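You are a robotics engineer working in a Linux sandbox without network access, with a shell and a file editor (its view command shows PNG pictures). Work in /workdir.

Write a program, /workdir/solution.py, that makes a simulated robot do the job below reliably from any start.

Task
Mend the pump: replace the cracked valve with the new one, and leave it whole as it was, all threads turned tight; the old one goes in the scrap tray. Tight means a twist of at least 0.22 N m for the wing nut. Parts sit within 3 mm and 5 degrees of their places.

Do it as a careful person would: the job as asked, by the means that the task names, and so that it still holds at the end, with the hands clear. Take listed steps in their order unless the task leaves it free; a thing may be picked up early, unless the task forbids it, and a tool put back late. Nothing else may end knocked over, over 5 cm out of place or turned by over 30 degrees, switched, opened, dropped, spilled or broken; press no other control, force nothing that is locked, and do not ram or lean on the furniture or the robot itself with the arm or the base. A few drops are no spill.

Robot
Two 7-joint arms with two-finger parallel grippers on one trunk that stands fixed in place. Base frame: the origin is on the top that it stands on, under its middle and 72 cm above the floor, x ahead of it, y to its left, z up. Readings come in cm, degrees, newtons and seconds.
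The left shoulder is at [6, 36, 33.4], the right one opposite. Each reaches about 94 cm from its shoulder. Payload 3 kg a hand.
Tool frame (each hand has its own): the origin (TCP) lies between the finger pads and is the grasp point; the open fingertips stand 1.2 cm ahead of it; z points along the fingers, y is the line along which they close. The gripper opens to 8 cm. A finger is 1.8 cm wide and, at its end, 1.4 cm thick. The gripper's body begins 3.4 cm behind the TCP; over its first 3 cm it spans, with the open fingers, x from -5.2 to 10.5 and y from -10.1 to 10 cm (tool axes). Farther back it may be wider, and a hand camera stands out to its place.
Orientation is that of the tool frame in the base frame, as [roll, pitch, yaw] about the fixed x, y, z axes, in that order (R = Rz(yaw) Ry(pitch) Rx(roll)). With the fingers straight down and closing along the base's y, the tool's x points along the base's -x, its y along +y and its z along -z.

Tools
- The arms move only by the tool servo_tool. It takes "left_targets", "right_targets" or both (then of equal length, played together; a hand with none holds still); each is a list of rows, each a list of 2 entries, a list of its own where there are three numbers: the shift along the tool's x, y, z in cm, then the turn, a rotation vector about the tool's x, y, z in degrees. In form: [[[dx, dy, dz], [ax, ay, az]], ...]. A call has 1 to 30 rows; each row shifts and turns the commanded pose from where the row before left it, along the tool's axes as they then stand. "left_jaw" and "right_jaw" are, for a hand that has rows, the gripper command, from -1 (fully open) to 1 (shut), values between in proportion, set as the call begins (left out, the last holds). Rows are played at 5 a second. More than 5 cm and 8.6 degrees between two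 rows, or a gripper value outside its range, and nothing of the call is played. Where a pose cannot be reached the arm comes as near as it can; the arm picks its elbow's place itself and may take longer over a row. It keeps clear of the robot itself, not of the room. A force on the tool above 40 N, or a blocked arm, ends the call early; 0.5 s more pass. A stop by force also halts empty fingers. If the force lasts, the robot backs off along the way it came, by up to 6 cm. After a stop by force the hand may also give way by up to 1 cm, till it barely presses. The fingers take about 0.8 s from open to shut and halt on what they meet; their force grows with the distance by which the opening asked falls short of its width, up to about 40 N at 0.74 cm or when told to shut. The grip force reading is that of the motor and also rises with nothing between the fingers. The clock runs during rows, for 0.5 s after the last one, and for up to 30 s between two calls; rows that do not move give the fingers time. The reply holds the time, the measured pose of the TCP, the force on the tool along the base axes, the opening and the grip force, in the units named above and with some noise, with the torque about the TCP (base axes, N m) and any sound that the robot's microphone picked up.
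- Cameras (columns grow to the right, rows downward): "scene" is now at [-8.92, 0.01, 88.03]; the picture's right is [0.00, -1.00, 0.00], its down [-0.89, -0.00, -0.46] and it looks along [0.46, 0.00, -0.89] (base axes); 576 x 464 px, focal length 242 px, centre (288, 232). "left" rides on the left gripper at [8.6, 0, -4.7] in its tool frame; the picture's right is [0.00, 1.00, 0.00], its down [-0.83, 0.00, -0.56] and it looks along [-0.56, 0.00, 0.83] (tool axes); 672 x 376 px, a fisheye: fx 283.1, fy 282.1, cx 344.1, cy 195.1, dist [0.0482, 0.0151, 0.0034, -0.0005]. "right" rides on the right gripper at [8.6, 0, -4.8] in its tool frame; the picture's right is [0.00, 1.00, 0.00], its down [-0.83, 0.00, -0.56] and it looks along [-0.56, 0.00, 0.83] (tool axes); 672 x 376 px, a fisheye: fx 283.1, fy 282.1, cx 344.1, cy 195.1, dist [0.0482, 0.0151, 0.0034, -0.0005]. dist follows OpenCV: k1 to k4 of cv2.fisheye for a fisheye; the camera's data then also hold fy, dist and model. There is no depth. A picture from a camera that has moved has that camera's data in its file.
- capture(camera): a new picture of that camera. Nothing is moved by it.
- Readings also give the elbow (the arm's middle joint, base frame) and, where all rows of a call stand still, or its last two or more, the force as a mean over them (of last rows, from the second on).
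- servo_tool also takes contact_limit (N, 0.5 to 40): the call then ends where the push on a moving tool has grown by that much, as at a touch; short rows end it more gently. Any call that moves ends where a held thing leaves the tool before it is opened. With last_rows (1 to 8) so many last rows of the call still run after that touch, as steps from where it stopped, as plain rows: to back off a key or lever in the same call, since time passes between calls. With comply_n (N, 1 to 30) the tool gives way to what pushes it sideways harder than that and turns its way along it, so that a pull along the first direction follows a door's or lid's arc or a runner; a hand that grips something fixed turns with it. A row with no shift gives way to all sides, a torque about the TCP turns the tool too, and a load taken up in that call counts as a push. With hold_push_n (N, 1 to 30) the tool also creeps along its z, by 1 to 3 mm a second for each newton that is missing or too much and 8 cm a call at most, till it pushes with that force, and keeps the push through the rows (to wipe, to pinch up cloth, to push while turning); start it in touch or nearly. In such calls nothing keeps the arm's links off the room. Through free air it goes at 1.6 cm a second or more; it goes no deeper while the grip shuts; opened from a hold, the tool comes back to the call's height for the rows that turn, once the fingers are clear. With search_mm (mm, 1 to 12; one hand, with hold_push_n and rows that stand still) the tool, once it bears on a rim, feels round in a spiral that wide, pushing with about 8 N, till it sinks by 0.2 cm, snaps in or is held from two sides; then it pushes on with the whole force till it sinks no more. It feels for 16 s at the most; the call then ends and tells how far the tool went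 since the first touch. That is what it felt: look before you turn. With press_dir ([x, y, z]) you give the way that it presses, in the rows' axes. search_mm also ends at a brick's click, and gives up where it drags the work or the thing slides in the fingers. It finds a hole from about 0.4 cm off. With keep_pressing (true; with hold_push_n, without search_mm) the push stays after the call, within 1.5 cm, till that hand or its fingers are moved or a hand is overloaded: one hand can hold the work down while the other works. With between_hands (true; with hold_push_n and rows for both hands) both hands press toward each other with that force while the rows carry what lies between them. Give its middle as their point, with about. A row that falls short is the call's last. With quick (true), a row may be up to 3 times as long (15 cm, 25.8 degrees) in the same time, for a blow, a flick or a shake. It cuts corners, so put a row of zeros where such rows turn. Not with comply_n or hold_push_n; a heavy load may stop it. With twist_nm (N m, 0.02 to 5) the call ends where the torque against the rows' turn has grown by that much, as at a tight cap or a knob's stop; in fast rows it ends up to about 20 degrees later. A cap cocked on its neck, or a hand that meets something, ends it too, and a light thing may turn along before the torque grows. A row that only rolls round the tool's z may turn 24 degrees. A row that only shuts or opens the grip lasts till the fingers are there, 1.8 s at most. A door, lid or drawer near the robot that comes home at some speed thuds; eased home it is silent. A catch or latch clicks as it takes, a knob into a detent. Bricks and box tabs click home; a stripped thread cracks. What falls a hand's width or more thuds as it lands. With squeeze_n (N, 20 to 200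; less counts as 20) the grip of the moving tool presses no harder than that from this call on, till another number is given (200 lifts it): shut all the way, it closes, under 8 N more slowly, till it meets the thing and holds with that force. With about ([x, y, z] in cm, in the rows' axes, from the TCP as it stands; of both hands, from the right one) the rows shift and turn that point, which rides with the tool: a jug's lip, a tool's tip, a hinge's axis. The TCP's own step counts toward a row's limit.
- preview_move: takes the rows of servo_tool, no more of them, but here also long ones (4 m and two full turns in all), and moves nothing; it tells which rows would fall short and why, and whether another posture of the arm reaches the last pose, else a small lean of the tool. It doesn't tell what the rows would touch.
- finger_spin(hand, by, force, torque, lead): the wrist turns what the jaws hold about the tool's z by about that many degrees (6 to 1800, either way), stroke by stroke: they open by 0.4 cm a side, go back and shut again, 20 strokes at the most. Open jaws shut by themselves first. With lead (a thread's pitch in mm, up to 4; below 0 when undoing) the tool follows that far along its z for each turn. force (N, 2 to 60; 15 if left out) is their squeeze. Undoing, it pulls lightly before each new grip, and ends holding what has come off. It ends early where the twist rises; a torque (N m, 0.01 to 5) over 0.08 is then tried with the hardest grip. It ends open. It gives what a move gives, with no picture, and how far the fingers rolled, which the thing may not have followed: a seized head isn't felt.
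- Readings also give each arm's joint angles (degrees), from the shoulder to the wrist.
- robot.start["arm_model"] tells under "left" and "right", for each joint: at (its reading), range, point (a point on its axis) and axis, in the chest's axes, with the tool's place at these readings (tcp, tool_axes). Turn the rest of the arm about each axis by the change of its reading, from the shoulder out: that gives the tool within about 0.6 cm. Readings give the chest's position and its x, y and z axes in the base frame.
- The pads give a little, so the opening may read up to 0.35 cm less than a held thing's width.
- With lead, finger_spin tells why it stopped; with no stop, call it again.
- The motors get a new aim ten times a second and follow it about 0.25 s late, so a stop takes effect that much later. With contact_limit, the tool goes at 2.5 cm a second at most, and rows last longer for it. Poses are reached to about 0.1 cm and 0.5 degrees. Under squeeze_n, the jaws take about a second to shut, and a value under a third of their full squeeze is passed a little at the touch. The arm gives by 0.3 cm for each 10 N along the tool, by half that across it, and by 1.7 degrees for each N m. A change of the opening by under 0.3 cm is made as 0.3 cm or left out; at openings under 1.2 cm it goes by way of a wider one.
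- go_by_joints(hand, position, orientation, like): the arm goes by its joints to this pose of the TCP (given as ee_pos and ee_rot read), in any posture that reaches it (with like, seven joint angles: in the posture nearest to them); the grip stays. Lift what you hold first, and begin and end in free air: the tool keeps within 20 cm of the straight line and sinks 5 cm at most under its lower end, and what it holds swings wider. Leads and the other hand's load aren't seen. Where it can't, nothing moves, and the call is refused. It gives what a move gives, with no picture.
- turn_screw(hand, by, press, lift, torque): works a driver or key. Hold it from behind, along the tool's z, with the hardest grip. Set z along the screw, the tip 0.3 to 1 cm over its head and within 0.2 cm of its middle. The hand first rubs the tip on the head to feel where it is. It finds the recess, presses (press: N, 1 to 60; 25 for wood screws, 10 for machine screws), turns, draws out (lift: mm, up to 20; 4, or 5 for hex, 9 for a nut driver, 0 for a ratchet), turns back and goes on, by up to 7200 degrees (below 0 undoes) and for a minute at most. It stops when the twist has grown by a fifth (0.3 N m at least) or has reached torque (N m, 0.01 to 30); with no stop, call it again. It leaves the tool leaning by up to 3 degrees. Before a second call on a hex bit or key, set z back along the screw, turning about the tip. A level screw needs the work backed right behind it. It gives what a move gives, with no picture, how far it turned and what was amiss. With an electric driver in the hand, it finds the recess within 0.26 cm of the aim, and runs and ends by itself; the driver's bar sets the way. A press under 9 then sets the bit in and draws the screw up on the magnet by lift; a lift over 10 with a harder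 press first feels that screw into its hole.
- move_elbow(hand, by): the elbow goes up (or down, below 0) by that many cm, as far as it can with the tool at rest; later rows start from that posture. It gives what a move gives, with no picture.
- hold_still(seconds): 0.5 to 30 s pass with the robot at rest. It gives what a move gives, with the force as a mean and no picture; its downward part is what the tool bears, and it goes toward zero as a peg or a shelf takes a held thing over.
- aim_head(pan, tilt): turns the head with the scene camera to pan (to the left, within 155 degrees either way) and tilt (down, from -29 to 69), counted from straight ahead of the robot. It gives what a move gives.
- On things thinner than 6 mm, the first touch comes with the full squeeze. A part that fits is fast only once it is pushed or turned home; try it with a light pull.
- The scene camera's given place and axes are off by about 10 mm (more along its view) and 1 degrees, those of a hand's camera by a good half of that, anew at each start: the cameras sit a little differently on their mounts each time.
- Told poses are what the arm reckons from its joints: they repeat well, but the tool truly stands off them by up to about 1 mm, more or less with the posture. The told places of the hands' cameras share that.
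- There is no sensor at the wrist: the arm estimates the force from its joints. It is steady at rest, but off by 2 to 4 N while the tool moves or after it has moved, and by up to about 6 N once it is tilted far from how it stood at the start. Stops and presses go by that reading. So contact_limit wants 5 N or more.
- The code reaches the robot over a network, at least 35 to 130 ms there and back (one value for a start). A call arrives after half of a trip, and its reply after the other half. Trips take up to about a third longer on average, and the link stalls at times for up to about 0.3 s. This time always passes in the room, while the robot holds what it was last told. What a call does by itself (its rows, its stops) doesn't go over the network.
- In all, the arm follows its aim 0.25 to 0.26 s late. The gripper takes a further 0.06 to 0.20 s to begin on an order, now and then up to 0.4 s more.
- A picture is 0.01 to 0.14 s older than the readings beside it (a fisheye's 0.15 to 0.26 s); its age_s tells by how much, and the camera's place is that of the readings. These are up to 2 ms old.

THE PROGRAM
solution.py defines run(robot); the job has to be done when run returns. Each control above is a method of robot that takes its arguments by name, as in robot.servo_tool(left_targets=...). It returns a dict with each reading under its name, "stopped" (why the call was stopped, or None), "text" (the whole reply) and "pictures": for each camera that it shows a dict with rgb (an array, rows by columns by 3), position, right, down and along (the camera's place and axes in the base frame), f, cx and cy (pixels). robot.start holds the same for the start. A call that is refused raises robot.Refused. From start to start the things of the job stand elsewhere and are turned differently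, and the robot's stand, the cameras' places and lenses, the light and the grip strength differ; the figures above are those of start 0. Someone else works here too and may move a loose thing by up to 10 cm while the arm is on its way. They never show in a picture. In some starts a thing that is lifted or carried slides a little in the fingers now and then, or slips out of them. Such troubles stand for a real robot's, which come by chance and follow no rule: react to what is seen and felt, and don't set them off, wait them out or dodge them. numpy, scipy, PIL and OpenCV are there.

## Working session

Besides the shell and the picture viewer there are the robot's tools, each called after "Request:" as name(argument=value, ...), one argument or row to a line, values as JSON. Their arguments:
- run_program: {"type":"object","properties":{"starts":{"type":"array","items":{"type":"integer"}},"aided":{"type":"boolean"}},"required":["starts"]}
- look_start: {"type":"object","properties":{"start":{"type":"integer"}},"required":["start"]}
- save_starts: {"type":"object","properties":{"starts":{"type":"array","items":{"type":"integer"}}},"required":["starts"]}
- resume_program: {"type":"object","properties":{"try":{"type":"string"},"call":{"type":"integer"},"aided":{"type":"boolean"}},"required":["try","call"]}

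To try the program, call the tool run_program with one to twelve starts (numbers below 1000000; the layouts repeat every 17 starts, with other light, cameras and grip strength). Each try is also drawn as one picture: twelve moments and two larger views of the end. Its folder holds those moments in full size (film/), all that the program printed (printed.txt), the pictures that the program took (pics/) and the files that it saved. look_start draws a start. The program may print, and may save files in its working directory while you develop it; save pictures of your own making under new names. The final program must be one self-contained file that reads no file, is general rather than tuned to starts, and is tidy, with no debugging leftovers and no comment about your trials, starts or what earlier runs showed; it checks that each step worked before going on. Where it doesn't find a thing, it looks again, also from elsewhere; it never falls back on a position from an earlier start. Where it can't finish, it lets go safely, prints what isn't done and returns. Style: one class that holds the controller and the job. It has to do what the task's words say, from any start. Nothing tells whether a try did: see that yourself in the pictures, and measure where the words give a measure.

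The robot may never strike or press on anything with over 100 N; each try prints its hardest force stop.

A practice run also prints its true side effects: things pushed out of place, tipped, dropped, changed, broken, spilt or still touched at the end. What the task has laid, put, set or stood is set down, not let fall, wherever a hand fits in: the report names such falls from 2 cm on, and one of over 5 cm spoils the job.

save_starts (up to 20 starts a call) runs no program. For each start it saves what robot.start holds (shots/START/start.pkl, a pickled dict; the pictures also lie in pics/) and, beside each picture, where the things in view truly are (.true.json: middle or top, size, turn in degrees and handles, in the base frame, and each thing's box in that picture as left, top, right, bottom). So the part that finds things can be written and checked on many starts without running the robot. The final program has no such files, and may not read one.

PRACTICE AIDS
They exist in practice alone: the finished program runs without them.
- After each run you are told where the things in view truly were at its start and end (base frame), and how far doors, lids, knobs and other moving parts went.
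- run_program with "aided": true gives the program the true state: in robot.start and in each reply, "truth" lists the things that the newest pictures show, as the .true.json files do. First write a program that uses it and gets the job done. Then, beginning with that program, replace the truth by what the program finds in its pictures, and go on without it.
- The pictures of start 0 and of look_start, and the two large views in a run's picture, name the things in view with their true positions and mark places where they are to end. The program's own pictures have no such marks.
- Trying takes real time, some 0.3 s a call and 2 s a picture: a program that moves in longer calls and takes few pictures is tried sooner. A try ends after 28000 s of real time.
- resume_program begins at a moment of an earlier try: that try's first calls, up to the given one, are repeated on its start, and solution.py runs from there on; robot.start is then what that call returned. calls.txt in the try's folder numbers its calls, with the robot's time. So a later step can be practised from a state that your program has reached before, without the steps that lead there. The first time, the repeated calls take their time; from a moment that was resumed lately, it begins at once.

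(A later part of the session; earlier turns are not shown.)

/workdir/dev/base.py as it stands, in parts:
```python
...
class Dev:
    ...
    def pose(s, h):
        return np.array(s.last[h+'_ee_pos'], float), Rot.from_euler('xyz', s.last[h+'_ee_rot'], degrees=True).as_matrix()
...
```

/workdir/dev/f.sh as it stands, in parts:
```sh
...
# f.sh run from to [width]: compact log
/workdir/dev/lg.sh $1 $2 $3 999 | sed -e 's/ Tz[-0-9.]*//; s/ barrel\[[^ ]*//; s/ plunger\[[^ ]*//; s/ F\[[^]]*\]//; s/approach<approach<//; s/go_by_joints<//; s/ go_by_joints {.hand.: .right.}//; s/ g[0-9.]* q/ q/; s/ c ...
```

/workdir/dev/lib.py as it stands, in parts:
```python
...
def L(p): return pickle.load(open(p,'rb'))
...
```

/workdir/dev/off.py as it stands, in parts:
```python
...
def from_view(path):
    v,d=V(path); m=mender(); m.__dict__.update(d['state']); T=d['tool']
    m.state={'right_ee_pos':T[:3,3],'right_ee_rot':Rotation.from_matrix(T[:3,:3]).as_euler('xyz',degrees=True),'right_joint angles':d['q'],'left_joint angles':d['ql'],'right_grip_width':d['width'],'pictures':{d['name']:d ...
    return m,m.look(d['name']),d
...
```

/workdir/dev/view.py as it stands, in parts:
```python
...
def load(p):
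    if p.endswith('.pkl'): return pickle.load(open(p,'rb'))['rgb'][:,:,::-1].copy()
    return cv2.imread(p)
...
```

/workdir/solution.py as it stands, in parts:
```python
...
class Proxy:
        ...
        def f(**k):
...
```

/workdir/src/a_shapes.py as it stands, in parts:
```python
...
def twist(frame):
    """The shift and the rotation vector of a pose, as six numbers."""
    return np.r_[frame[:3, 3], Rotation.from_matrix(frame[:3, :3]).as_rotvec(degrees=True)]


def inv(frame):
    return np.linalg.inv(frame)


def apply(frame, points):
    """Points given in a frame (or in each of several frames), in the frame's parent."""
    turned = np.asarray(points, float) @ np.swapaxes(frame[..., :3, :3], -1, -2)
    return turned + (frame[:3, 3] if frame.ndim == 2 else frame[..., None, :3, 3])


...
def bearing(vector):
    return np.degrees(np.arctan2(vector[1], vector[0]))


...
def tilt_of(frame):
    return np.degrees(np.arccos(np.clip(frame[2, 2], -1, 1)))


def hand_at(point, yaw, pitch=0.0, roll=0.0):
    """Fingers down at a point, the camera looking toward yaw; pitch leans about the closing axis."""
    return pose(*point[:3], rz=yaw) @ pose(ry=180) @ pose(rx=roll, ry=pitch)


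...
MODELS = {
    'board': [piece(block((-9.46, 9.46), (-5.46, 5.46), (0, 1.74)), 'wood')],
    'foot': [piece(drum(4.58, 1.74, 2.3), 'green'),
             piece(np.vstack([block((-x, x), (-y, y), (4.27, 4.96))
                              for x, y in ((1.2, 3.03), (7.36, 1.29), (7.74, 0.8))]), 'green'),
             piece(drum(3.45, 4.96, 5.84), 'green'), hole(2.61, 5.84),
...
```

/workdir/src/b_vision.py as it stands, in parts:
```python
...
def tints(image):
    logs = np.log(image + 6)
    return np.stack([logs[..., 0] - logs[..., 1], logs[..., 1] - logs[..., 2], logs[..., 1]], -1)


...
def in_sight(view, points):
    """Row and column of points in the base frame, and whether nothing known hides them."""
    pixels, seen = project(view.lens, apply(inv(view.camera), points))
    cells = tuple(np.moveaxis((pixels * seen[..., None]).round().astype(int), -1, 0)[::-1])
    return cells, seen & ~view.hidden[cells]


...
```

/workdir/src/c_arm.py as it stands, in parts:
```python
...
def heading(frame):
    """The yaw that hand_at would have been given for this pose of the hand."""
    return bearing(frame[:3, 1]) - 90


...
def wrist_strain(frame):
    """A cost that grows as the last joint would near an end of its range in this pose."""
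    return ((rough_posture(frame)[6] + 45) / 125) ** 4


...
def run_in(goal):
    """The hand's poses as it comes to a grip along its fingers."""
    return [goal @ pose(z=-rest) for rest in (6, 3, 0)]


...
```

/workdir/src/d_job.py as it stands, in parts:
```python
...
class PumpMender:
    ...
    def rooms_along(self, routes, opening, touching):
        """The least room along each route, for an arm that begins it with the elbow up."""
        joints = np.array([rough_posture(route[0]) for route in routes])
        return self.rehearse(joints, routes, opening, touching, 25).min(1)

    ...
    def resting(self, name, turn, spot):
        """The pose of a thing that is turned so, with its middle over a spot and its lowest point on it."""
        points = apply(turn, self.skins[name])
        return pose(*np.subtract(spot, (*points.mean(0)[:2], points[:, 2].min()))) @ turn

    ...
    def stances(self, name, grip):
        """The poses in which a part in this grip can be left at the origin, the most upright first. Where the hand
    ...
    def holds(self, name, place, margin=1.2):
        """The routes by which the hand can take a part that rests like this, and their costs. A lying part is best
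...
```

View /tmp/a.png

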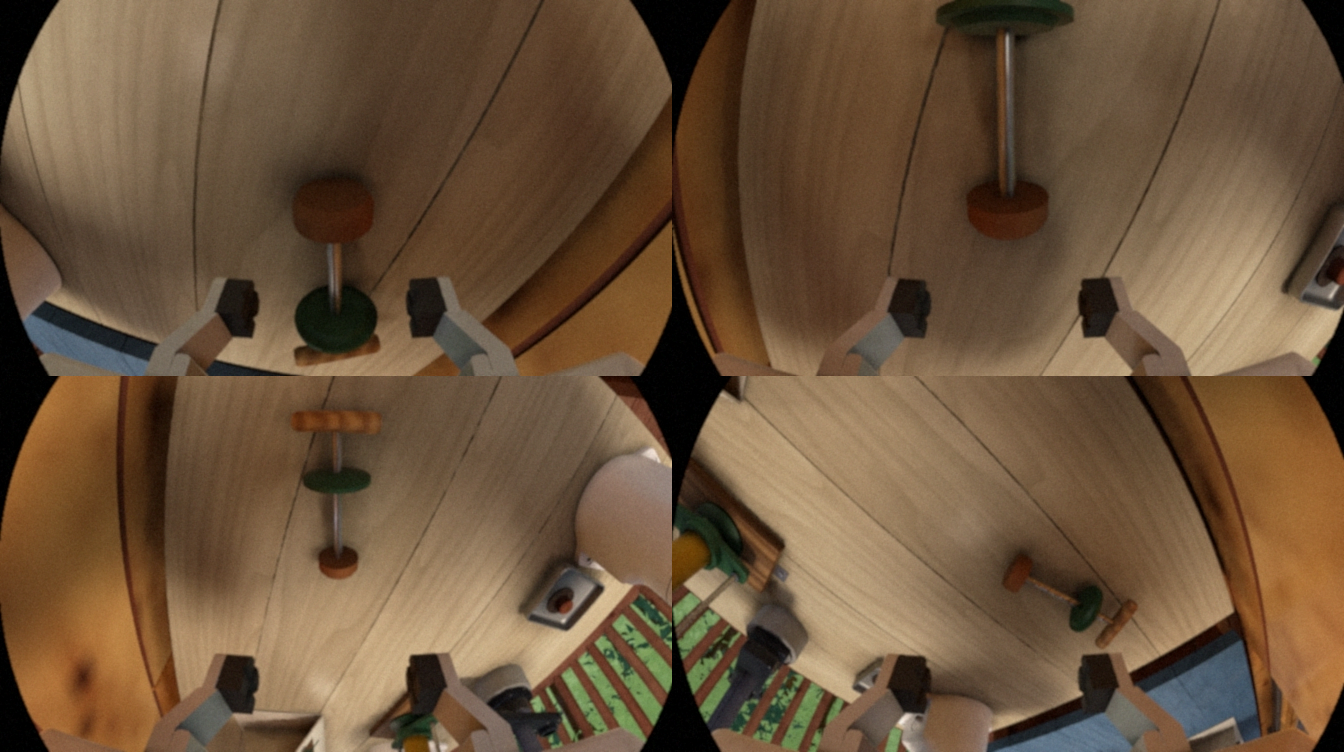

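```bash
cd /workdir && cat dev/off.py | head -40; cat dev/sights.py | head -40; find runs -name "view_*.pkl" | cut -d/ -f2 | sort | uniq -c | tail -30
```

```text
"""offline: the real class on saved pictures"""
exec(open('/workdir/dev/lib.py').read()); exec(open('/workdir/src/d_job.py').read())
LAST=[]
_locate=locate
def locate(*a):
    t=time.time(); r=_locate(*a); LAST.append((r,time.time()-t)); return r
def last():
    (T,sc,sh),t=LAST[-1]; return f'{twist(T)[[0,1,2,5]].round(2)} tilt {tilt_of(T):.1f} sc {sc:.2f} sh {sh:.2f} {t:.1f}s'
class Still:
    def __init__(s,start): s.start=start
    def capture(s,camera): return {}
    def hold_still(s,**k): return {}
_m=None
def mender(st=None):
    global _m
    import copy
    if _m is None: _m=PumpMender(Still(L('/workdir/shots/0/start.pkl')))
    m=copy.copy(_m); m.mounts={'scene':np.eye(4),'right':np.eye(4)}; m.table_tints={}; m.places={}; m.fitted=list(_m.fitted)
    if st: m.state=dict(st)
    return m
def from_view(path):
    v,d=V(path); m=mender(); m.__dict__.update(d['state']); T=d['tool']
    m.state={'right_ee_pos':T[:3,3],'right_ee_rot':Rotation.from_matrix(T[:3,:3]).as_euler('xyz',degrees=True),'right_joint angles':d['q'],'left_joint angles':d['ql'],'right_grip_width':d['width'],'pictures':{d['name']:d['lens']}}
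    return m,m.look(d['name']),d
def from_shot(i):
    m=mender(L(f'/workdir/shots/{i}/start.pkl')); d=things(i); view=m.find_pump(); rough=m.places['foot']; exact=pose(*d['pump plunger']['centre'][:2],rz=90); m.place_pump(exact)
    seen,true=(unit(apply(inv(view.camera)@f,(0,0,12))) for f in(rough,exact)); turn=pose(0,0,0,*np.degrees(np.cross(seen,true)))
    return m,view._replace(camera=view.camera@turn),d
"""sights.py run-prefix: right and wrong sightings of loose parts, by score and share"""
exec(open('/workdir/dev/lib.py').read()); exec(open('/workdir/src/d_job.py').read())
import re,collections
KEY={'old valve':'cracked valve','plunger':'pump plunger','barrel':'pump barrel','near nut':'wing nut','far nut':'wing nut','new valve':'new valve'}
def centre(name,T):
    P=np.concatenate([p.corners for p in MODELS[name]]); return apply(T,(P.min(0)+P.max(0))/2)
def verdict(name,T,truth):
    ts=[t for t in truth if t['name']==KEY[name]]
    if not ts: return 'unseen'
    t=min(ts,key=lambda t:np.linalg.norm(centre(name,T)-t['centre'])); d=np.linalg.norm(centre(name,T)-t['centre'])
    return 'right' if d<1.2 and abs(tilt_of(T)-t.get('tilt',0))<20 else 'pose' if d<4 else 'wrong'
if __name__=='__main__':
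  rows=[]
  for run in sorted(glob.glob(f'/workdir/runs/{sys.argv[1]}*')):
    if '123' in run: continue
    locs=[]; k=0
    for l in open(run+'/log.txt'):
        g=re.match(r'\s+view_(\d+) (\w+)',l)
        if g: v=g.groups(); locs=[]; k=0
        g=re.search(r'span (.*) -> .* score ([-\d.]+) share ([\d.]+)',l)
        if g: locs.append((float(g.group(2)),float(g.group(3)),g.group(1)))
        g=re.match(r'\s+sight (.*?) (NONE|\[)',l)
        if g:
            name=g.group(1)
            if name in KEY and g.group(2)=='[' and locs:
                d=L(f'{run}/view_{v[0]}.pkl'); T=[f for f in d['fits'] if f[0]==name][-1][2][0]
                if locs[-1][2].startswith('(1, 1'): locs=[x for x in locs if x[2].startswith('(1, 1')]
                sc,sh,span=max(locs,key=lambda x:x[0]+2*x[1])
                rows.append((name,v[1],verdict(name,T,d['truth']),sc,sh,np.linalg.norm(d['camera'][:3,3]-T[:3,3]),run[-3:],v[0],tilt_of(T),len(locs)>1))
            locs=[]
  pickle.dump(rows,open('/tmp/rows.pkl','wb'))
  G=collections.defaultdict(list)
  for r in rows: G[(r[0].replace('near ','').replace('far ',''),r[1],r[2])].append(r[3:6])
  for k in sorted(G):
    a=np.array(G[k]); print(k,len(a),'score',np.percentile(a[:,0],(0,10,50,90,100)).round(2),'share',np.percentile(a[:,1],(0,10,50,90,100)).round(2),'dist',np.percentile(a[:,2],(10,50,90)).round())
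     68 028_start151
     91 028_start155
     62 028_start156
     66 028_start157
     65 028_start158
     62 028_start159
     74 029_start146
     66 029_start155
     63 029_start160
     69 029_start161
     71 029_start162
     68 029_start163
     73 029_start164
     67 029_start165
     73 029_start166
     31 029_start167
     62 029_start168
     65 029_start169
     15 030_start146
     57 031_start146
     11 032_start146
     11 033_start146
     13 034_start146
     18 035_start146
     34 041_start146
     65 043_start170
     68 043_start172
     67 043_start178
      1 044_start178
     33 046_start172
```

```bash
cd /workdir && cat > dev/t_plu.py <<'E'
exec(open('/workdir/dev/off.py').read())
import glob
np.set_printoptions(precision=2,suppress=True,linewidth=200)
rows=[]
for p in sorted(glob.glob('/workdir/runs/0[2-4]*/view_*.pkl')):
    try: d=L(p)
    except Exception: continue
    t=[t for t in d['truth'] if t['name']=='pump plunger']
    if d['name']=='right' and t and t[0].get('tilt',0)>70 and t[0]['centre'][2]<3.5 and 'upset' in d['state']: rows.append(p)
pickle.dump(rows,open('/tmp/plu_views.pkl','wb'))
import collections; print(collections.Counter(r.split('/')[3] for r in rows))
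for n in (721,726,731,738):
    m,view,d=from_view(f'/workdir/runs/046_start172/view_{n}.pkl')
    T=pose(38.14,-15.85,2.04)@pose(rz=bearing((40.7-38.14,-23.5+15.85))+90)@pose(rx=85)
    for i,part in enumerate(MODELS['plunger']):
        if not part.colour: continue
        P=apply(T,part.corners.mean(0)+0.5*(part.corners-part.corners.mean(0))); c,s=in_sight(view,P)
        if s.any(): print(n,part.colour,np.median((tints(view.image)-m.table_tints['right'])[c][s],0),{k:round(float(v[c][s].mean()),2) for k,v in view.colours.items() if v[c][s].mean()>.05 and k not in('paper','steel')})
E
OMP_NUM_THREADS=1 python dev/t_plu.py
```

```text
Counter({'022_start121': 53, '022_start123': 46, '024_start142': 36, '028_start102': 36, '025_start155': 32, '028_start115': 29, '022_start124': 26, '046_start172': 24, '025_start145': 15, '023_start134': 13, '025_start148': 11, '022_start122': 4, '022_start129': 4, '022_start125': 3, '022_start126': 3, '022_start127': 3, '022_start120': 2, '022_start128': 2, '022_start130': 2, '022_start131': 2, '023_start132': 2})
721 orange [ 0.37  0.36 -1.03] {'brass': 0.14, 'orange': 0.73, 'rust': 0.09}
721 green [-0.47  0.23 -1.13] {'green': 0.92}
721 wood [ 0.16  0.37 -0.72] {'green': 0.34, 'shaded green': 0.07, 'wood': 0.16, 'brass': 0.2, 'orange': 0.21}
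738 wood [ 0.26  0.33 -0.75] {'wood': 0.42, 'brass': 0.2, 'orange': 0.33}
```

```bash
cd /workdir && cat > dev/t_plu2.py <<'E'
exec(open('/workdir/dev/off.py').read())
np.set_printoptions(precision=1,suppress=True,linewidth=200)
for n in (595,615,721):
    m,view,d=from_view(f'/workdir/runs/046_start172/view_{n}.pkl')
    T=[f for f in d['fits'] if f[0]=='plunger'][-1][2][0]; m.places['plunger']=T; m.held=None
    print(n,T[:3,3],'top toward',round(bearing(T[:3,2])),'wall',m.wall)
    r,c=m.holds('plunger',T); rooms=m.rooms_along(r,6.0,['plunger','table'])
    for route,cost,room in zip(r,c,rooms):
        g=inv(T)@route[2]; st=list(m.stances('plunger',g))
        print('  z %.1f'%g[2,3],'yaw %4.0f'%heading(route[2]),'pitch %3.0f'%twist(inv(hand_at((0,0,0),heading(route[2])))@route[2])[4],'cost %.0f'%cost,'stance',round(tilt_of(st[0])) if st else None,'room %.1f'%room,'strain %.1f'%wrist_strain(route[0])) if n==595 or cost<30 else 0
E
OMP_NUM_THREADS=1 python dev/t_plu2.py
```

```text
595 [ 41.6 -44.4   1.9] top toward 92 wall 56.0
  z 6.9 yaw -268 pitch -25 cost 38 stance 85 room 1.0 strain 0.1
  z 6.9 yaw -268 pitch -15 cost 38 stance 85 room 0.4 strain 0.1
  z 7.0 yaw -268 pitch  -0 cost 38 stance 85 room -0.3 strain 0.0
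  z 7.1 yaw -268 pitch  15 cost 38 stance 85 room -0.5 strain 0.0
  z 7.2 yaw -268 pitch  30 cost 13 stance 0 room -1.6 strain 0.0
  z 7.3 yaw -268 pitch  45 cost 13 stance 0 room -2.6 strain 0.0
  z 7.3 yaw -268 pitch  55 cost 14 stance 0 room -2.5 strain 0.0
  z 7.4 yaw -268 pitch  65 cost 14 stance 0 room -3.2 strain 0.0
  z 7.2 yaw  -88 pitch -25 cost 13 stance 0 room -9.0 strain 2.0
  z 7.1 yaw  -88 pitch -15 cost 12 stance 0 room -9.0 strain 1.7
  z 7.0 yaw  -88 pitch  -0 cost 38 stance 85 room -0.1 strain 1.2
  z 6.9 yaw  -88 pitch  15 cost 38 stance 85 room 0.0 strain 0.9
  z 6.8 yaw  -88 pitch  30 cost 38 stance 85 room -1.4 strain 0.6
  z 6.7 yaw  -88 pitch  45 cost 39 stance 85 room -2.5 strain 0.5
  z 6.7 yaw  -88 pitch  55 cost 39 stance 85 room -2.5 strain 0.4
  z 6.7 yaw  -88 pitch  65 cost 39 stance None room -2.5 strain 0.4
  z 0.6 yaw -268 pitch -25 cost 38 stance 85 room 1.0 strain 0.1
  z 0.7 yaw -268 pitch -15 cost 38 stance 85 room 1.1 strain 0.1
  z 0.8 yaw -268 pitch  -0 cost 38 stance 85 room 1.1 strain 0.0
  z 0.9 yaw -268 pitch  15 cost 38 stance 85 room 0.8 strain 0.0
  z 1.0 yaw -268 pitch  30 cost 38 stance 85 room -0.8 strain 0.0
  z 1.1 yaw -268 pitch  45 cost 39 stance 85 room -2.6 strain 0.0
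  z 1.1 yaw -268 pitch  55 cost 14 stance 0 room -2.6 strain 0.0
  z 1.1 yaw -268 pitch  65 cost 14 stance 0 room -3.0 strain 0.0
  z 1.0 yaw  -88 pitch -25 cost 38 stance 85 room -9.0 strain 1.5
  z 0.9 yaw  -88 pitch -15 cost 38 stance 85 room -9.0 strain 1.2
  z 0.8 yaw  -88 pitch  -0 cost 38 stance 85 room -0.3 strain 0.9
  z 0.7 yaw  -88 pitch  15 cost 38 stance 85 room 1.1 strain 0.6
  z 0.6 yaw  -88 pitch  30 cost 38 stance 85 room 1.0 strain 0.5
  z 0.5 yaw  -88 pitch  45 cost 39 stance 85 room 0.8 strain 0.4
  z 0.4 yaw  -88 pitch  55 cost 39 stance 85 room -0.4 strain 0.3
  z 0.4 yaw  -88 pitch  65 cost 39 stance None room -1.6 strain 0.3
615 [ 36.6 -42.5   2. ] top toward 50 wall 56.0
  z 7.2 yaw   50 pitch  30 cost 13 stance 0 room -1.6 strain 0.0
  z 7.3 yaw   50 pitch  45 cost 13 stance 0 room -4.0 strain 0.0
  z 7.3 yaw   50 pitch  55 cost 14 stance 0 room -6.2 strain 0.0
  z 7.4 yaw   50 pitch  65 cost 14 stance 0 room -7.9 strain 0.0
  z 7.2 yaw -130 pitch -25 cost 13 stance 0 room -0.7 strain 3.9
  z 7.1 yaw -130 pitch -15 cost 12 stance 0 room -9.0 strain 4.2
  z 1.1 yaw   50 pitch  65 cost 14 stance 0 room -3.9 strain 0.0
721 [ 38.1 -15.9   2. ] top toward -70 wall 56.0
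  z 7.2 yaw  -70 pitch  30 cost 13 stance 0 room -1.6 strain 0.8
  z 7.3 yaw  -70 pitch  45 cost 13 stance 0 room -2.6 strain 0.6
  z 7.3 yaw  -70 pitch  55 cost 14 stance 0 room -2.6 strain 0.5
  z 7.4 yaw  -70 pitch  65 cost 14 stance 0 room -3.2 strain 0.5
  z 7.2 yaw -250 pitch -25 cost 13 stance 0 room -0.7 strain 0.1
  z 7.1 yaw -250 pitch -15 cost 12 stance 0 room -0.6 strain 0.0
  z 1.1 yaw  -70 pitch  65 cost 14 stance 0 room -2.9 strain 0.6
```

```bash
cd /workdir && for r in 022_start121 024_start142 025_start155 025_start145 025_start148 028_start102 028_start115 023_start134; do echo "--- $r"; awk '/^=== /{on=($0 ~ /plunger/)} on' runs/$r/log.txt | grep -A1 "pick<\|<pick\|put_aside<\|^ *reach\|!!!\|DROP\|sight plunger" | grep "^ *reach.* of \(32\|[0-9][0-9][0-9]\)\b\|take<pick.*jaw\|!!!\|DROP\|sight plunger.*tilt" | sed -e 's/, /,/g; s/  */ /g; s/ g[0-9.]* q\[[^]]*\]//; s/ cpu.*//; s/take<pick<bring 1 {.right_jaw.: 1.0}/shut/; s/ r\[.*Tz[-0-9.]*//' | cut -c1-100 | uniq | head -16; done
```

```text
--- 022_start121
DROP plunger [30.23 2.92 29.37 0.16 -0.01 86.76]
!!! RuntimeError('the plunger slipped (test)') ['bring:1370','put_aside:1180','reach:818','approach:
 sight plunger [16.28 10.76 1.74] yaw 131 tilt 0 
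 sight plunger [18.68 -0.82 2.01] yaw -77 tilt 85 upset
 sight plunger [18.8 -1.22 1.9 ] yaw -80 tilt 84 upset
 sight plunger [18.69 -0.99 1.97] yaw -78 tilt 85 upset
!!! RuntimeError('the hand cannot get at the plunger') ['bring:1368','pick:1144']
 sight plunger [18.91 -0.83 2.13] yaw -77 tilt 85 upset
 sight plunger [18.9 -0.83 2.15] yaw -77 tilt 85 upset
!!! RuntimeError('the hand cannot get at the plunger') ['bring:1368','pick:1144']
 sight plunger [18.85 -0.65 2. ] yaw -78 tilt 84 upset
 sight plunger [18.85 -0.67 2.07] yaw -71 tilt 85 upset
!!! RuntimeError('the hand cannot get at the plunger') ['bring:1368','pick:1144']
--- 024_start142
 sight plunger [ 38.04 -42.02 0. ] yaw 80 tilt 0 
#522 780.6 shut p[38.09,-42.1,14.92] w1.7 
!!! RuntimeError('the plunger slipped out of the fingers') ['bring:1421','insert:1272','approach:156
!!! RuntimeError('cannot find the plunger') ['bring:1411','trace:1023','find:1006']
--- 025_start155
!!! RuntimeError('the plunger slipped out of the fingers') ['bring:1432','put_aside:1234','reach:838
!!! RuntimeError('cannot find the plunger') ['bring:1422','trace:1027','find:1010']
--- 025_start145
 reach [ 42.04 -29.94 14.93] yaw 80 lean [-0.3 0. ] room 3.4 of 306
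 sight plunger [ 41.95 -30.14 0. ] yaw 80 tilt 0 
 sight plunger [ 41.97 -30.16 0. ] yaw 79 tilt 0 
#480 744.6 shut p[41.96,-30.15,14.89] w1.7 
!!! RuntimeError('the plunger slipped out of the fingers') ['bring:1432','insert:1283','approach:156
 sight plunger [ 44.36 -17.75 2.12] yaw 93 tilt 85 upset
 reach [ 45.11 -17.75 2.58] yaw 0 lean [-0. 0.] room 1.1 of 32
 sight plunger [ 44.45 -17.47 2.03] yaw 81 tilt 85 upset
#531 866.3 shut p[45.23,-17.45,2.5] w4.13 
 reach [ 42.01 -37.54 2.59] yaw 90 lean [-0.26 0.18] room 3.3 of 612
 sight plunger [ 41.64 -39.92 2.09] yaw -162 tilt 85 upset
 reach [ 41.45 -39.2 2.56] yaw 105 lean [ 0. -0.] room 1.1 of 32
 sight plunger [ 41.52 -39.86 1.95] yaw -162 tilt 85 upset
#559 912.6 shut p[41.24,-39.05,2.38] w4.13 
 reach [ 37.51 -22.95 2.55] yaw 290 lean [ 4.52 -0.11] room 4.0 of 918
 sight plunger [ 36.82 -21.5 1.89] yaw 25 tilt 84 upset
--- 025_start148
!!! RuntimeError('the plunger slipped out of the fingers') ['bring:1432','put_aside:1234','reach:838
 sight plunger [36.74 -3.06 2.14] yaw -113 tilt 85 upset
 reach [36.02 -2.86 2.61] yaw 165 lean [-0. 0.] room 1.1 of 32
 sight plunger [36.52 -3.01 1.99] yaw -114 tilt 85 upset
#42 63.6 shut p[35.78,-2.83,2.45] w4.13 
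 reach [ 42. -37.56 2.58] yaw 90 lean [ 1.85 -0.05] room 4.0 of 612
 sight plunger [ 42.09 -38.59 2.04] yaw 168 tilt 85 upset
 reach [ 42.22 -37.86 2.51] yaw 80 lean [0. 0.] room 1.1 of 32
 sight plunger [ 42.12 -38.63 2. ] yaw 168 tilt 85 upset
#62 93.7 shut p[42.23,-37.84,2.44] w4.16 
!!! RuntimeError('the plunger slipped out of the fingers') ['bring:1432','put_aside:1234','reach:838
 sight plunger [ 41.66 -39.8 2.08] yaw 158 tilt 85 upset
 reach [ 41.83 -39.07 2.54] yaw 77 lean [0. 0.] room 1.1 of 32
 sight plunger [ 41.7 -39.74 2. ] yaw 175 tilt 85 upset
#82 128.1 shut p[41.91,-39.04,2.42] w4.13 
 reach [ 39.43 -22.85 2.54] yaw 290 lean [-0.99 0.04] room 4.0 of 612
--- 028_start102
 reach [ 42.02 -30.04 14.91] yaw 80 lean [-0.4 -0. ] room 4.0 of 306
 sight plunger [ 42.12 -30.01 0. ] yaw 80 tilt 0 
 sight plunger [ 42.14 -29.97 0. ] yaw 80 tilt 0 
#459 680.5 shut p[42.14,-29.96,14.83] w1.71 
!!! RuntimeError('the plunger slipped out of the fingers') ['bring:1450','insert:1298','approach:158
!!! RuntimeError('cannot find the plunger') ['bring:1440','trace:1031','find:1014']
--- 028_start115
 reach [ 39.04 -28.96 14.87] yaw 80 lean [-0. -0.] room 4.0 of 306
 sight plunger [ 39.04 -29.16 0. ] yaw 80 tilt 0 
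 sight plunger [ 39.02 -29.19 0. ] yaw 80 tilt 0 
#452 690.5 shut p[38.93,-29.22,14.89] w1.71 
!!! RuntimeError('the plunger slipped out of the fingers') ['bring:1450','insert:1298','approach:158
 sight plunger [37.15 5.1 2.07] yaw 118 tilt 85 upset
 reach [37.85 5.36 2.53] yaw 21 lean [-0. 0.] room 1.1 of 32
 sight plunger [37.25 5.12 2.01] yaw 118 tilt 85 upset
#473 728.1 shut p[37.93,5.34,2.42] w4.14 
!!! RuntimeError('the plunger slipped out of the fingers') ['bring:1450','insert:1300','put_aside:12
 sight plunger [ 25.54 -12.78 2.13] yaw -149 tilt 85 upset
 reach [ 25.21 -12.23 2.58] yaw 121 lean [ 0. -15.] room 1.0 of 32
 sight plunger [ 25.48 -12.71 2.03] yaw -149 tilt 85 upset
#492 762.9 shut p[25.18,-12.14,2.49] w4.14 
 reach [ 36.36 -36.21 2.59] yaw 70 lean [ -1.76 -15.09] room 3.5 of 918
 sight plunger [ 36.31 -36.93 2.08] yaw 160 tilt 85 upset
--- 023_start134
DROP plunger [38.83 -3.04 22.4 -0.18 -0.62 86.03]
!!! RuntimeError('the plunger slipped (test)') ['bring:1420','put_aside:1224','reach:834','approach:
 sight plunger [41.91 11.79 2.24] yaw 124 tilt 86 upset
 sight plunger [41.97 11.68 2.24] yaw 124 tilt 86 upset
 sight plunger [41.99 11.69 2.26] yaw 124 tilt 86 upset
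!!! RuntimeError('the hand cannot get at the plunger') ['bring:1418','pick:1187']
 sight plunger [41.88 11.61 2.1 ] yaw 126 tilt 85 upset
 sight plunger [41.88 11.6 2.1 ] yaw 126 tilt 85 upset
!!! RuntimeError('the hand cannot get at the plunger') ['bring:1418','pick:1187']
 sight plunger [41.87 11.65 2.09] yaw 126 tilt 85 upset
 sight plunger [41.86 11.63 2.08] yaw 126 tilt 85 upset
!!! RuntimeError('the hand cannot get at the plunger') ['bring:1418','pick:1187']
!!! Refused('it found no way there; nothing moved') ['bring:1408','change_hands:723','reach:834','ap
```

```bash
cd /workdir && for r in 025_start145 025_start148 028_start115 043_start172 022_start124; do echo "--- $r: $(tail -1 runs/$r/printed.txt | cut -c1-80)"; awk '/^=== /{on=($0 ~ /plunger/)} on' runs/$r/log.txt | grep "^ *reach.* of \(32\|[0-9][0-9][0-9]\)\b\|take<pick.*jaw\|!!!\|DROP" | sed -e 's/, /,/g; s/  */ /g; s/ g[0-9.]* q\[[^]]*\]//; s/ cpu.*//; s/take<pick<bring 1 {.right_jaw.: 1.0}/shut/; s/ r\[.*Tz[-0-9.]*//' | cut -c1-90 | uniq | tail -9; done; grep -l "plunger slipped out" runs/*/printed.txt | wc -l; ls runs/0[2-4]*/printed.txt | wc -l; cat runs/0[2-4]*/printed.txt | grep -o "the [a-z ]* slipped out" | sort | uniq -c
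```

```text
--- 025_start145: The pump is mended.
 reach [ 45.11 -17.75 2.58] yaw 0 lean [-0. 0.] room 1.1 of 32
#531 866.3 shut p[45.23,-17.45,2.5] w4.13 
 reach [ 42.01 -37.54 2.59] yaw 90 lean [-0.26 0.18] room 3.3 of 612
 reach [ 41.45 -39.2 2.56] yaw 105 lean [ 0. -0.] room 1.1 of 32
#559 912.6 shut p[41.24,-39.05,2.38] w4.13 
 reach [ 37.51 -22.95 2.55] yaw 290 lean [ 4.52 -0.11] room 4.0 of 918
 reach [ 39.49 -28.04 2.99] yaw 112 lean [ 0. -15.] room -0.1 of 32
#596 985.8 shut p[39.43,-28.01,3.13] w0.72 
#622 1024.0 shut p[42.09,-29.84,14.92] w1.7 
--- 025_start148: The pump is mended.
 reach [ 41.83 -39.07 2.54] yaw 77 lean [0. 0.] room 1.1 of 32
#82 128.1 shut p[41.91,-39.04,2.42] w4.13 
 reach [ 39.43 -22.85 2.54] yaw 290 lean [-0.99 0.04] room 4.0 of 612
 reach [ 42.27 -27. 2.99] yaw 113 lean [ -0. -15.] room -0.2 of 32
#106 167.5 shut p[42.08,-27.0,3.07] w0.7 
!!! RuntimeError('the plunger slipped out of the fingers') ['bring:1432','put_aside:1234',
 reach [ 42.79 -25.27 3.04] yaw 115 lean [ -0. -15.] room -0.2 of 32
#120 188.0 shut p[42.82,-25.29,3.08] w0.73 
#510 798.2 shut p[42.16,-29.97,14.95] w1.7 
--- 028_start115: The pump is mended.
 reach [ 36.55 -36.29 2.53] yaw 68 lean [ 0. -15.] room 1.0 of 32
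#601 996.6 shut p[36.53,-36.22,2.58] w4.16 
 reach [ 41.6 -36.22 2.67] yaw 110 lean [ -1.88 -14.93] room 3.6 of 918
 reach [ 41.79 -35.95 2.51] yaw 110 lean [0. 0.] room 1.1 of 32
#621 1024.1 shut p[41.85,-35.94,2.52] w4.14 
 reach [ 36.4 -21.9 2.6] yaw 290 lean [-1.45 0.12] room 4.0 of 612
 reach [ 39.04 -27.47 3.02] yaw 112 lean [ 0. -15.] room -0.1 of 32
#645 1066.2 shut p[38.93,-27.28,3.06] w0.74 
#672 1107.0 shut p[39.1,-28.84,14.91] w1.71 
--- 043_start172: The pump is mended.
 reach [ 42.03 -30. 14.88] yaw 80 lean [ 0.2 -0.1] room 3.5 of 324
#448 693.0 shut p[42.1,-30.07,14.87] w1.7 
!!! RuntimeError('the plunger slipped out of the fingers') ['bring:1538','insert:1372','ap
#462 709.8 shut p[42.78,-25.83,14.95] w1.7 
--- 022_start124: The pump is mended.
DROP plunger [32.9 -0.04 29.44 0.08 0.07 86.6 ]
!!! RuntimeError('the plunger slipped (test)') ['bring:1370','put_aside:1180','reach:818',
11
95
      8 the barrel slipped out
     12 the far nut slipped out
      7 the near nut slipped out
      7 the new valve slipped out
      2 the old valve slipped out
     18 the plunger slipped out
```

```bash
cd /workdir && for r in 024_start142 025_start155 028_start102 025_start145 025_start148 028_start115 043_start172; do echo "--- $r"; grep -B4 -A6 "plunger slipped out" runs/$r/log.txt | grep "^#\|view_" | sed -e 's/, /,/g; s/  */ /g; s/ g[0-9.]* q\[[^]]*\]//; s/ new\[.*plunger/ plunger/; s/ nut\[.*//; s/approach<approach<//; s/ F\[.*Tz[-0-9.]*//' | cut -c1-170 | head -7; done
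```

```text
--- 024_start142
#521 779.4 take<pick<bring 4 {'contact_limit': 12} p[38.09,-42.1,14.92] r[179.9,-0.2,-100.0] w4.51 
#522 780.6 take<pick<bring 1 {'right_jaw': 1.0} p[38.09,-42.1,14.92] r[-180.0,-0.2,-100.0] w1.7 
#523 781.6 move<rise<pick 2 p[37.98,-42.07,17.96] r[179.9,-0.2,-100.0] w1.7 
#525 783.4 insert 28 p[37.97,-42.15,30.71] r[-179.9,-0.2,-100.0] w0.0 STOP stopped in row 4 (right hand): the held thing left the tool; the commanded pose is now the meas
#526 784.2 back_off<<module><_run_code 1 p[37.99,-42.14,30.71] r[179.9,-0.2,-100.0] w0.0 heard: thud,thud
 view_528 right plunger[29.1,-47.7,-69.2]/-119/85
--- 025_start155
#26 31.5 take<pull_out<bring 1 {'right_jaw': 1.0} p[12.15,15.05,24.88] r[-180.0,0.0,-89.5] w1.73 
#27 37.3 pull_out<bring<go 26 {'contact_limit': 25} p[12.15,14.98,35.27] r[-180.0,0.0,-89.5] w1.73 
#28 38.2 move<pull_out<bring 2 p[12.16,15.1,37.34] r[-180.0,0.1,-89.5] w1.73 
#30 43.1 reach 21 p[42.25,-20.44,22.52] r[-179.9,0.4,-97.8] w0.0 STOP stopped in row 17 (right hand): the held thing left the tool; the commanded pose is now the measured
#31 45.2 back_off<<module><_run_code 8 p[42.16,-20.46,37.33] r[-179.8,0.2,-97.8] w0.0 
#32 46.4 go_by_joints<raise_elbow<back_off go_by_joints {'hand': 'right'} p[42.16,-20.46,37.36] r[-179.9,0.2,-97.8] w0.0 
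 view_34 right plunger[58.5,-13.9,3.1]/-78/163
--- 028_start102
#458 679.4 take<pick<bring 3 {'contact_limit': 12} p[42.15,-29.96,14.85] r[-180.0,-0.2,-100.3] w5.98 
#459 680.5 take<pick<bring 1 {'right_jaw': 1.0} p[42.14,-29.96,14.83] r[-180.0,-0.2,-100.3] w1.71 
#460 681.5 move<rise<pick 2 p[42.09,-30.0,17.89] r[-180.0,-0.2,-100.3] w1.71 
#462 684.0 insert 18 p[39.06,-12.09,25.54] r[-179.9,-0.2,-96.7] w0.0 STOP stopped in row 8 (right hand): the held thing left the tool; the commanded pose is now the measu
#463 684.8 back_off<<module><_run_code 1 p[39.06,-12.12,25.51] r[-180.0,-0.1,-96.6] w0.0 
#464 685.9 go_by_joints<raise_elbow<back_off go_by_joints {'hand': 'right'} p[39.09,-12.13,25.54] r[-180.0,-0.1,-96.6] w0.0 
#465 hold_still heard: thud
--- 025_start145
#479 743.4 take<pick<bring 3 {'contact_limit': 12} p[41.96,-30.14,14.89] r[179.9,0.0,-100.8] w6.0 
#480 744.6 take<pick<bring 1 {'right_jaw': 1.0} p[41.96,-30.15,14.89] r[179.9,0.1,-100.8] w1.7 
#481 745.6 move<rise<pick 2 p[41.9,-30.14,17.86] r[179.9,0.0,-100.8] w1.7 
#483 748.4 insert 21 p[38.45,-8.1,26.15] r[-179.8,-0.2,-97.2] w0.0 STOP stopped in row 10 (right hand): the held thing left the tool; the commanded pose is now the measur
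#484 749.2 back_off<<module><_run_code 1 p[38.44,-8.09,26.15] r[-179.8,-0.2,-97.2] w0.0 
#485 750.5 go_by_joints<raise_elbow<back_off go_by_joints {'hand': 'right'} p[38.44,-8.08,26.18] r[-179.8,-0.2,-97.2] w0.0 
 view_487 right plunger[52.4,-17.4,2.8]/-65/85
--- 025_start148
#26 33.6 take<pull_out<bring 1 {'right_jaw': 1.0} p[16.97,20.14,24.79] r[179.8,0.0,-90.2] w1.7 
#27 39.4 pull_out<bring<go 26 {'contact_limit': 25} p[16.97,20.09,35.2] r[179.8,-0.1,-90.2] w1.7 
#28 40.5 move<pull_out<bring 2 p[16.96,20.14,37.32] r[179.8,0.0,-90.2] w1.7 
#30 44.8 reach 22 p[41.29,-7.27,26.75] r[-180.0,0.3,-96.0] w0.0 STOP stopped in row 13 (right hand): the held thing left the tool; the commanded pose is now the measured 
#31 46.7 back_off<<module><_run_code 6 p[41.25,-7.29,37.35] r[-179.9,0.1,-95.9] w0.0 
 view_33 right plunger[29.0,-0.9,2.8]/-113/85
#61 92.0 take<pick<bring 3 {'contact_limit': 12} p[42.24,-37.83,2.44] r[-180.0,0.0,-99.7] w5.94 
--- 028_start115
#451 689.1 take<pick<bring 3 {'contact_limit': 12} p[38.94,-29.22,14.89] r[179.9,0.0,-99.8] w6.03 
#452 690.5 take<pick<bring 1 {'right_jaw': 1.0} p[38.93,-29.22,14.89] r[179.8,0.0,-100.2] w1.71 
#453 691.6 move<rise<pick 2 p[38.94,-29.21,17.89] r[179.9,0.0,-100.2] w1.71 
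#455 695.8 insert 22 p[29.56,9.61,32.45] r[-179.9,-0.2,-93.0] w0.0 STOP stopped in row 17 (right hand): the held thing left the tool; the commanded pose is now the measur
#456 696.6 back_off<<module><_run_code 1 p[29.57,9.61,32.43] r[180.0,-0.1,-92.9] w0.0 
#457 697.9 go_by_joints<raise_elbow<back_off go_by_joints {'hand': 'right'} p[29.58,9.6,32.42] r[180.0,-0.1,-92.9] w0.0 
#458 699.1 go_by_joints<raise_elbow<back_off go_by_joints {'hand': 'right'} p[29.58,9.6,32.43] r[180.0,-0.1,-92.9] w0.0 
--- 043_start172
#447 691.6 take<pick<bring 4 {'contact_limit': 12} p[42.03,-30.06,14.86] r[179.9,-0.2,-100.4] w6.02 
#448 693.0 take<pick<bring 1 {'right_jaw': 1.0} p[42.1,-30.07,14.87] r[179.7,-0.3,-100.3] w1.7 
#449 694.0 move<rise<pick 2 p[42.06,-30.07,17.84] r[179.9,-0.2,-100.3] w1.7 
#451 696.0 insert 21 p[42.11,-20.44,21.64] r[-180.0,-0.2,-98.2] w0.0 STOP stopped in row 6 (right hand): the held thing left the tool; the commanded pose is now the measu
#452 696.8 back_off<<module><_run_code 1 p[42.11,-20.45,21.62] r[-180.0,-0.2,-98.2] w0.0 
 view_454 right plunger[42.7,-25.9,8.1]/-100/0
```

```bash
cd /workdir && awk '/plunger slipped out/{on=1} on' runs/028_start102/log.txt | grep -o "view_[0-9]* [a-z]* .*plunger\[[^ ]*" | sed 's/ new.*plunger/ plunger/' | head -5; grep -l "plunger slipped out" runs/*/printed.txt | while read f; do echo "$f $(grep -c 'plunger slipped out' $f) $(tail -1 $f | cut -c1-60)"; done; python - <<'E'
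import json
for i in range(17):
    d={t['name']:t for t in json.load(open(f'/workdir/shots/{i}/pics/000_scene.true.json'))['things']}
    print(i,'pump',d['pump plunger']['centre'][:2],'valve',d['new valve']['centre'][:2],'tray',d['scrap']['top'][:2],'leaflet',d['leaflet']['centre'][:2],d['leaflet']['yaw'])
E
```

```text
view_466 right plunger[14.0,-68.2,-69.1]/-65/87
view_471 right plunger[22.8,-79.3,-69.1]/66/84
view_476 right plunger[22.8,-79.3,-69.1]/66/84
view_482 right plunger[22.8,-79.3,-69.1]/66/84
view_489 right plunger[22.8,-79.3,-69.1]/66/84
runs/024_start142/printed.txt 1 Not done: put in the plunger, clear the hand
runs/025_start145/printed.txt 1 The pump is mended.
runs/025_start148/printed.txt 3 The pump is mended.
runs/025_start152/printed.txt 1 The pump is mended.
runs/025_start155/printed.txt 1 Not done: take out the plunger, take out the near nut, take 
runs/028_start102/printed.txt 1 Not done: put in the plunger, clear the hand
runs/028_start115/printed.txt 2 The pump is mended.
runs/028_start158/printed.txt 1 The pump is mended.
runs/029_start155/printed.txt 1 The pump is mended.
runs/042_start172/printed.txt 5 Not done: put in the plunger, clear the hand
runs/043_start172/printed.txt 1 The pump is mended.
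0 pump [17.0, 10.0] valve [11.8, -11.1] tray [21.5, -23.0] leaflet [47.8, 32.5] -83.0
1 pump [12.0, 15.0] valve [17.4, -2.5] tray [4.0, -21.0] leaflet [35.8, 34.5] -77.0
2 pump [12.0, 15.0] valve [19.5, -6.9] tray [4.0, -21.0] leaflet [31.5, 41.5] -75.0
3 pump [12.0, 15.0] valve [20.4, -6.6] tray [4.0, -21.0] leaflet [36.1, 37.8] -93.0
4 pump [12.0, 5.0] valve [21.8, -8.5] tray [20.4, -24.4] leaflet [36.3, 35.5] -78.0
5 pump [12.0, 15.0] valve [24.9, -10.3] tray [4.0, -21.0] leaflet [36.5, 44.6] -90.0
6 pump [12.0, 15.0] valve [19.5, -2.3] tray [4.0, -21.0] leaflet [29.4, 45.8] -90.0
7 pump [12.0, 15.0] valve [23.5, 7.5] tray [18.8, -12.4] leaflet [31.0, 51.7] -89.0
8 pump [12.0, 15.0] valve [17.4, -10.6] tray [4.0, -21.0] leaflet [36.1, 48.4] -93.0
9 pump [12.0, 15.0] valve [22.7, 7.4] tray [4.0, -21.0] leaflet [30.5, 47.0] -102.0
10 pump [12.0, 15.0] valve [16.0, -5.0] tray [4.0, -21.0] leaflet [36.2, 51.4] -78.0
11 pump [17.0, 15.0] valve [17.6, -2.7] tray [9.0, -21.0] leaflet [36.2, 50.6] -75.0
12 pump [17.0, 20.0] valve [30.5, 11.8] tray [9.0, -16.0] leaflet [42.8, 40.4] -76.0
13 pump [17.0, 20.0] valve [9.6, 2.0] tray [9.0, -16.0] leaflet [49.5, 39.9] -93.0
14 pump [12.0, 15.0] valve [0.3, 22.4] tray [17.1, -4.4] leaflet [33.8, 37.0] -74.0
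15 pump [17.0, 20.0] valve [20.2, -2.4] tray [9.0, -16.0] leaflet [43.9, 37.1] -71.0
16 pump [12.0, 15.0] valve [16.7, -3.5] tray [4.0, -21.0] leaflet [32.0, 42.5] -89.0
```

View /workdir/runs/028_start102/film.png

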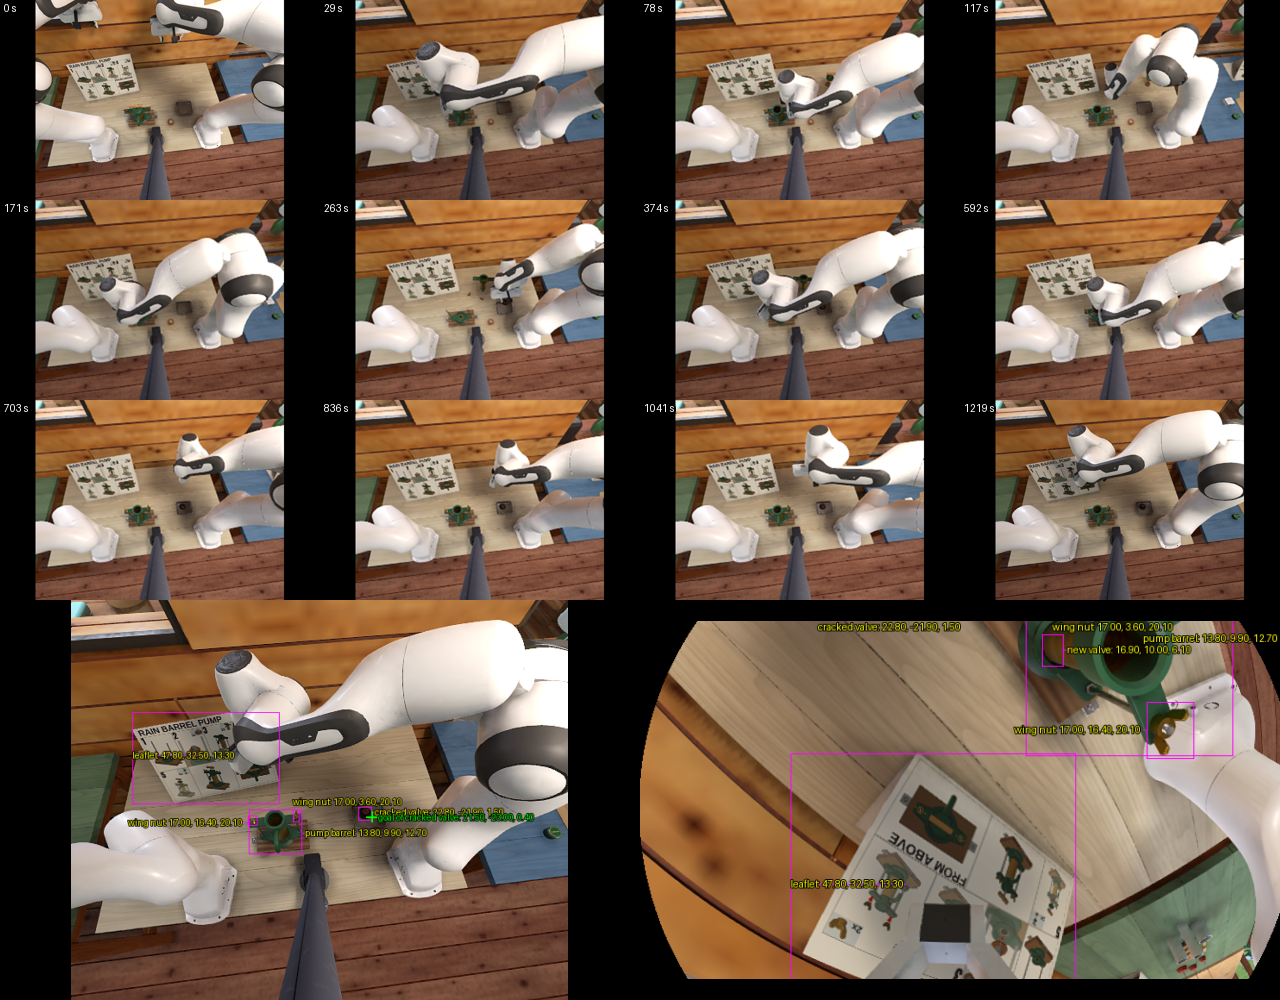

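```bash
cd /workdir && nproc && export OMP_NUM_THREADS=1 && time python dev/mockfall.py plunger 20 | cut -c1-150
```

```text
2
ok plunger 0 rest (85, 0) at [ 27. -40.] top -75 ['0'] 41s
ok plunger 1 rest (85, 30) at [ 35. -38.] top 62 ['85', '85', '85', '85', '0', '!'] 93s
ok plunger 2 rest (85, -30) at [ 17. -39.] top -157 ['85', '0'] 50s
FAIL plunger 3 rest (85, 60) at [ 12. -42.] top -162 ['85', '85', '85', '85', '85', '!', '85', '85', '85', '85', '85'] the plunger does not stay where
FAIL plunger 4 rest (85, -60) at [ 35. -27.] top -99 ['85', '85', '85', '85', '85', '!', '85', '85', '85', '85', '85'] the plunger does not stay where
ok plunger 5 rest (85, 0) at [ 31. -11.] top 96 ['85', '0'] 39s
ok plunger 6 rest (85, 30) at [ 24. -36.] top 43 ['0'] 19s
ok plunger 7 rest (85, -30) at [26. -6.] top -171 ['0'] 22s
FAIL plunger 8 rest (85, 60) at [19. -1.] top 25 ['85', '85', '85', '85', '85', '!', '85', '85', '85', '85', '85'] the plunger does not stay where it 
FAIL plunger 9 rest (85, -60) at [ 33. -39.] top 127 ['85', '85', '85', '85', '85', '!', '85', '85', '85', '85', '85'] the plunger does not stay where
ok plunger 10 rest (85, 0) at [ 35. -44.] top -152 ['0'] 19s
ok plunger 11 rest (85, 30) at [ 13. -28.] top 127 ['85', '0'] 48s
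ok plunger 12 rest (85, -30) at [17. -3.] top -22 ['0'] 17s
FAIL plunger 13 rest (85, 60) at [32. -8.] top -158 ['!'] the hand cannot get at the plunger |  best room -0.9 |  best room -0.9 |  best room -2.0 |  
FAIL plunger 14 rest (85, -60) at [ 32. -35.] top 163 ['85', '85', '85', '85', '85', '!', '85', '85', '85', '85', '85'] the plunger does not stay wher
ok plunger 15 rest (85, 0) at [ 28. -10.] top 34 ['0'] 18s
ok plunger 16 rest (85, 30) at [ 25. -31.] top -56 ['0'] 17s
ok plunger 17 rest (85, -30) at [ 32. -46.] top 111 ['0'] 27s
FAIL plunger 18 rest (85, 60) at [ 20. -16.] top 11 ['85', '85', '85', '85', '85', '!', '85', '85', '85', '85', '85'] the plunger does not stay where 
FAIL plunger 19 rest (85, -60) at [21. -4.] top 9 ['85', '85', '85', '85', '85', '!', '85', '85', '85', '85', '85'] the plunger does not stay where it
real	2m4.202s
user	3m40.045s
sys	0m6.269s
```

```bash
cd /workdir && cat > dev/t_plu3.py <<'E'
exec(open('/workdir/dev/off.py').read())
np.set_printoptions(precision=1,suppress=True,linewidth=200)
m,view,d=from_view(f'/workdir/runs/046_start172/view_721.pkl'); m.held=None
for z,turn,short in ((6,180,.4),(7,180,.4),(7,180,.7),(8,180,.4),(8,180,.7),(12.2,180,.4),(12.2,0,.4),(12.2,180,.7),(12.2,0,.7)):
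  out=[]
  for pitch in (0,7,10,15,25):
    rr=[]
    for spin in (0,30,60):
        T=m.resting('plunger',pose(rz=-70+90+(180 if turn==0 else 0))@pose(rx=85)@pose(rz=spin),(40,-22,0)); m.places['plunger']=T
        hand=hand_at(apply(T,(0,0,z)),bearing(T[:3,2])+turn,pitch*(-1 if turn else 1))@pose(z=-short)
        rr.append(m.rooms_along([run_in(hand)],6.0,['plunger','table'])[0])
    st=list(m.stances('plunger',inv(T)@hand))
    out.append(f'{pitch}:{np.array(rr)}{"*" if st and tilt_of(st[0])<5 else ""}')
  print(z,turn,short,*out)
E
OMP_NUM_THREADS=1 python dev/t_plu3.py
```

```text
6 180 0.4 0:[ 1.1  1.1 -0.4] 7:[ 0.7  0.2 -1.2]* 10:[ 0.3 -0.2 -1.3]* 15:[-0.5 -0.8 -1.5]* 25:[-1.5 -1.5 -1.6]*
7 180 0.4 0:[ 1.   1.  -0.1] 7:[ 0.5  0.5 -0.6]* 10:[ 0.3  0.3 -0.6]* 15:[-0.1 -0.1 -0.6]* 25:[-0.6 -0.6 -0.7]*
7 180 0.7 0:[1.2 1.2 0.2] 7:[ 0.7  0.7 -0.4]* 10:[ 0.5  0.5 -0.5]* 15:[ 0.2  0.1 -0.5]* 25:[-0.4 -0.4 -0.5]*
8 180 0.4 0:[0.5 0.5 0.4] 7:[0.1 0.2 0.2]* 10:[-0.  0.  0.]* 15:[-0.2 -0.2 -0.2]* 25:[-0.5 -0.5 -0.5]*
8 180 0.7 0:[0.7 0.8 0.7] 7:[0.4 0.4 0.3]* 10:[0.3 0.3 0.3]* 15:[0.1 0.1 0.1]* 25:[-0.2 -0.2 -0.2]*
12.2 180 0.4 0:[0.3 0.4 0.4] 7:[0.5 0.5 0. ]* 10:[ 0.6  0.6 -0.2]* 15:[ 0.8  0.5 -0.4]* 25:[ 1.2 -0.  -0.9]*
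12.2 0 0.4 0:[ 0.9  1.  -0.4] 7:[ 1.3  0.8 -0.5]* 10:[ 1.3  0.8 -0.5]* 15:[ 1.   0.5 -0.4]* 25:[ 0.6 -0.  -0.9]*
12.2 180 0.7 0:[0.6 0.6 0.6] 7:[0.8 0.8 0.3]* 10:[0.9 0.9 0.1]* 15:[ 1.1  0.8 -0.2]* 25:[ 1.5  0.2 -0.6]*
12.2 0 0.7 0:[ 1.2  1.2 -0.1] 7:[ 1.6  1.1 -0.2]* 10:[ 1.5  1.  -0.3]* 15:[ 1.3  0.8 -0.2]* 25:[ 0.9  0.2 -0.6]*
```

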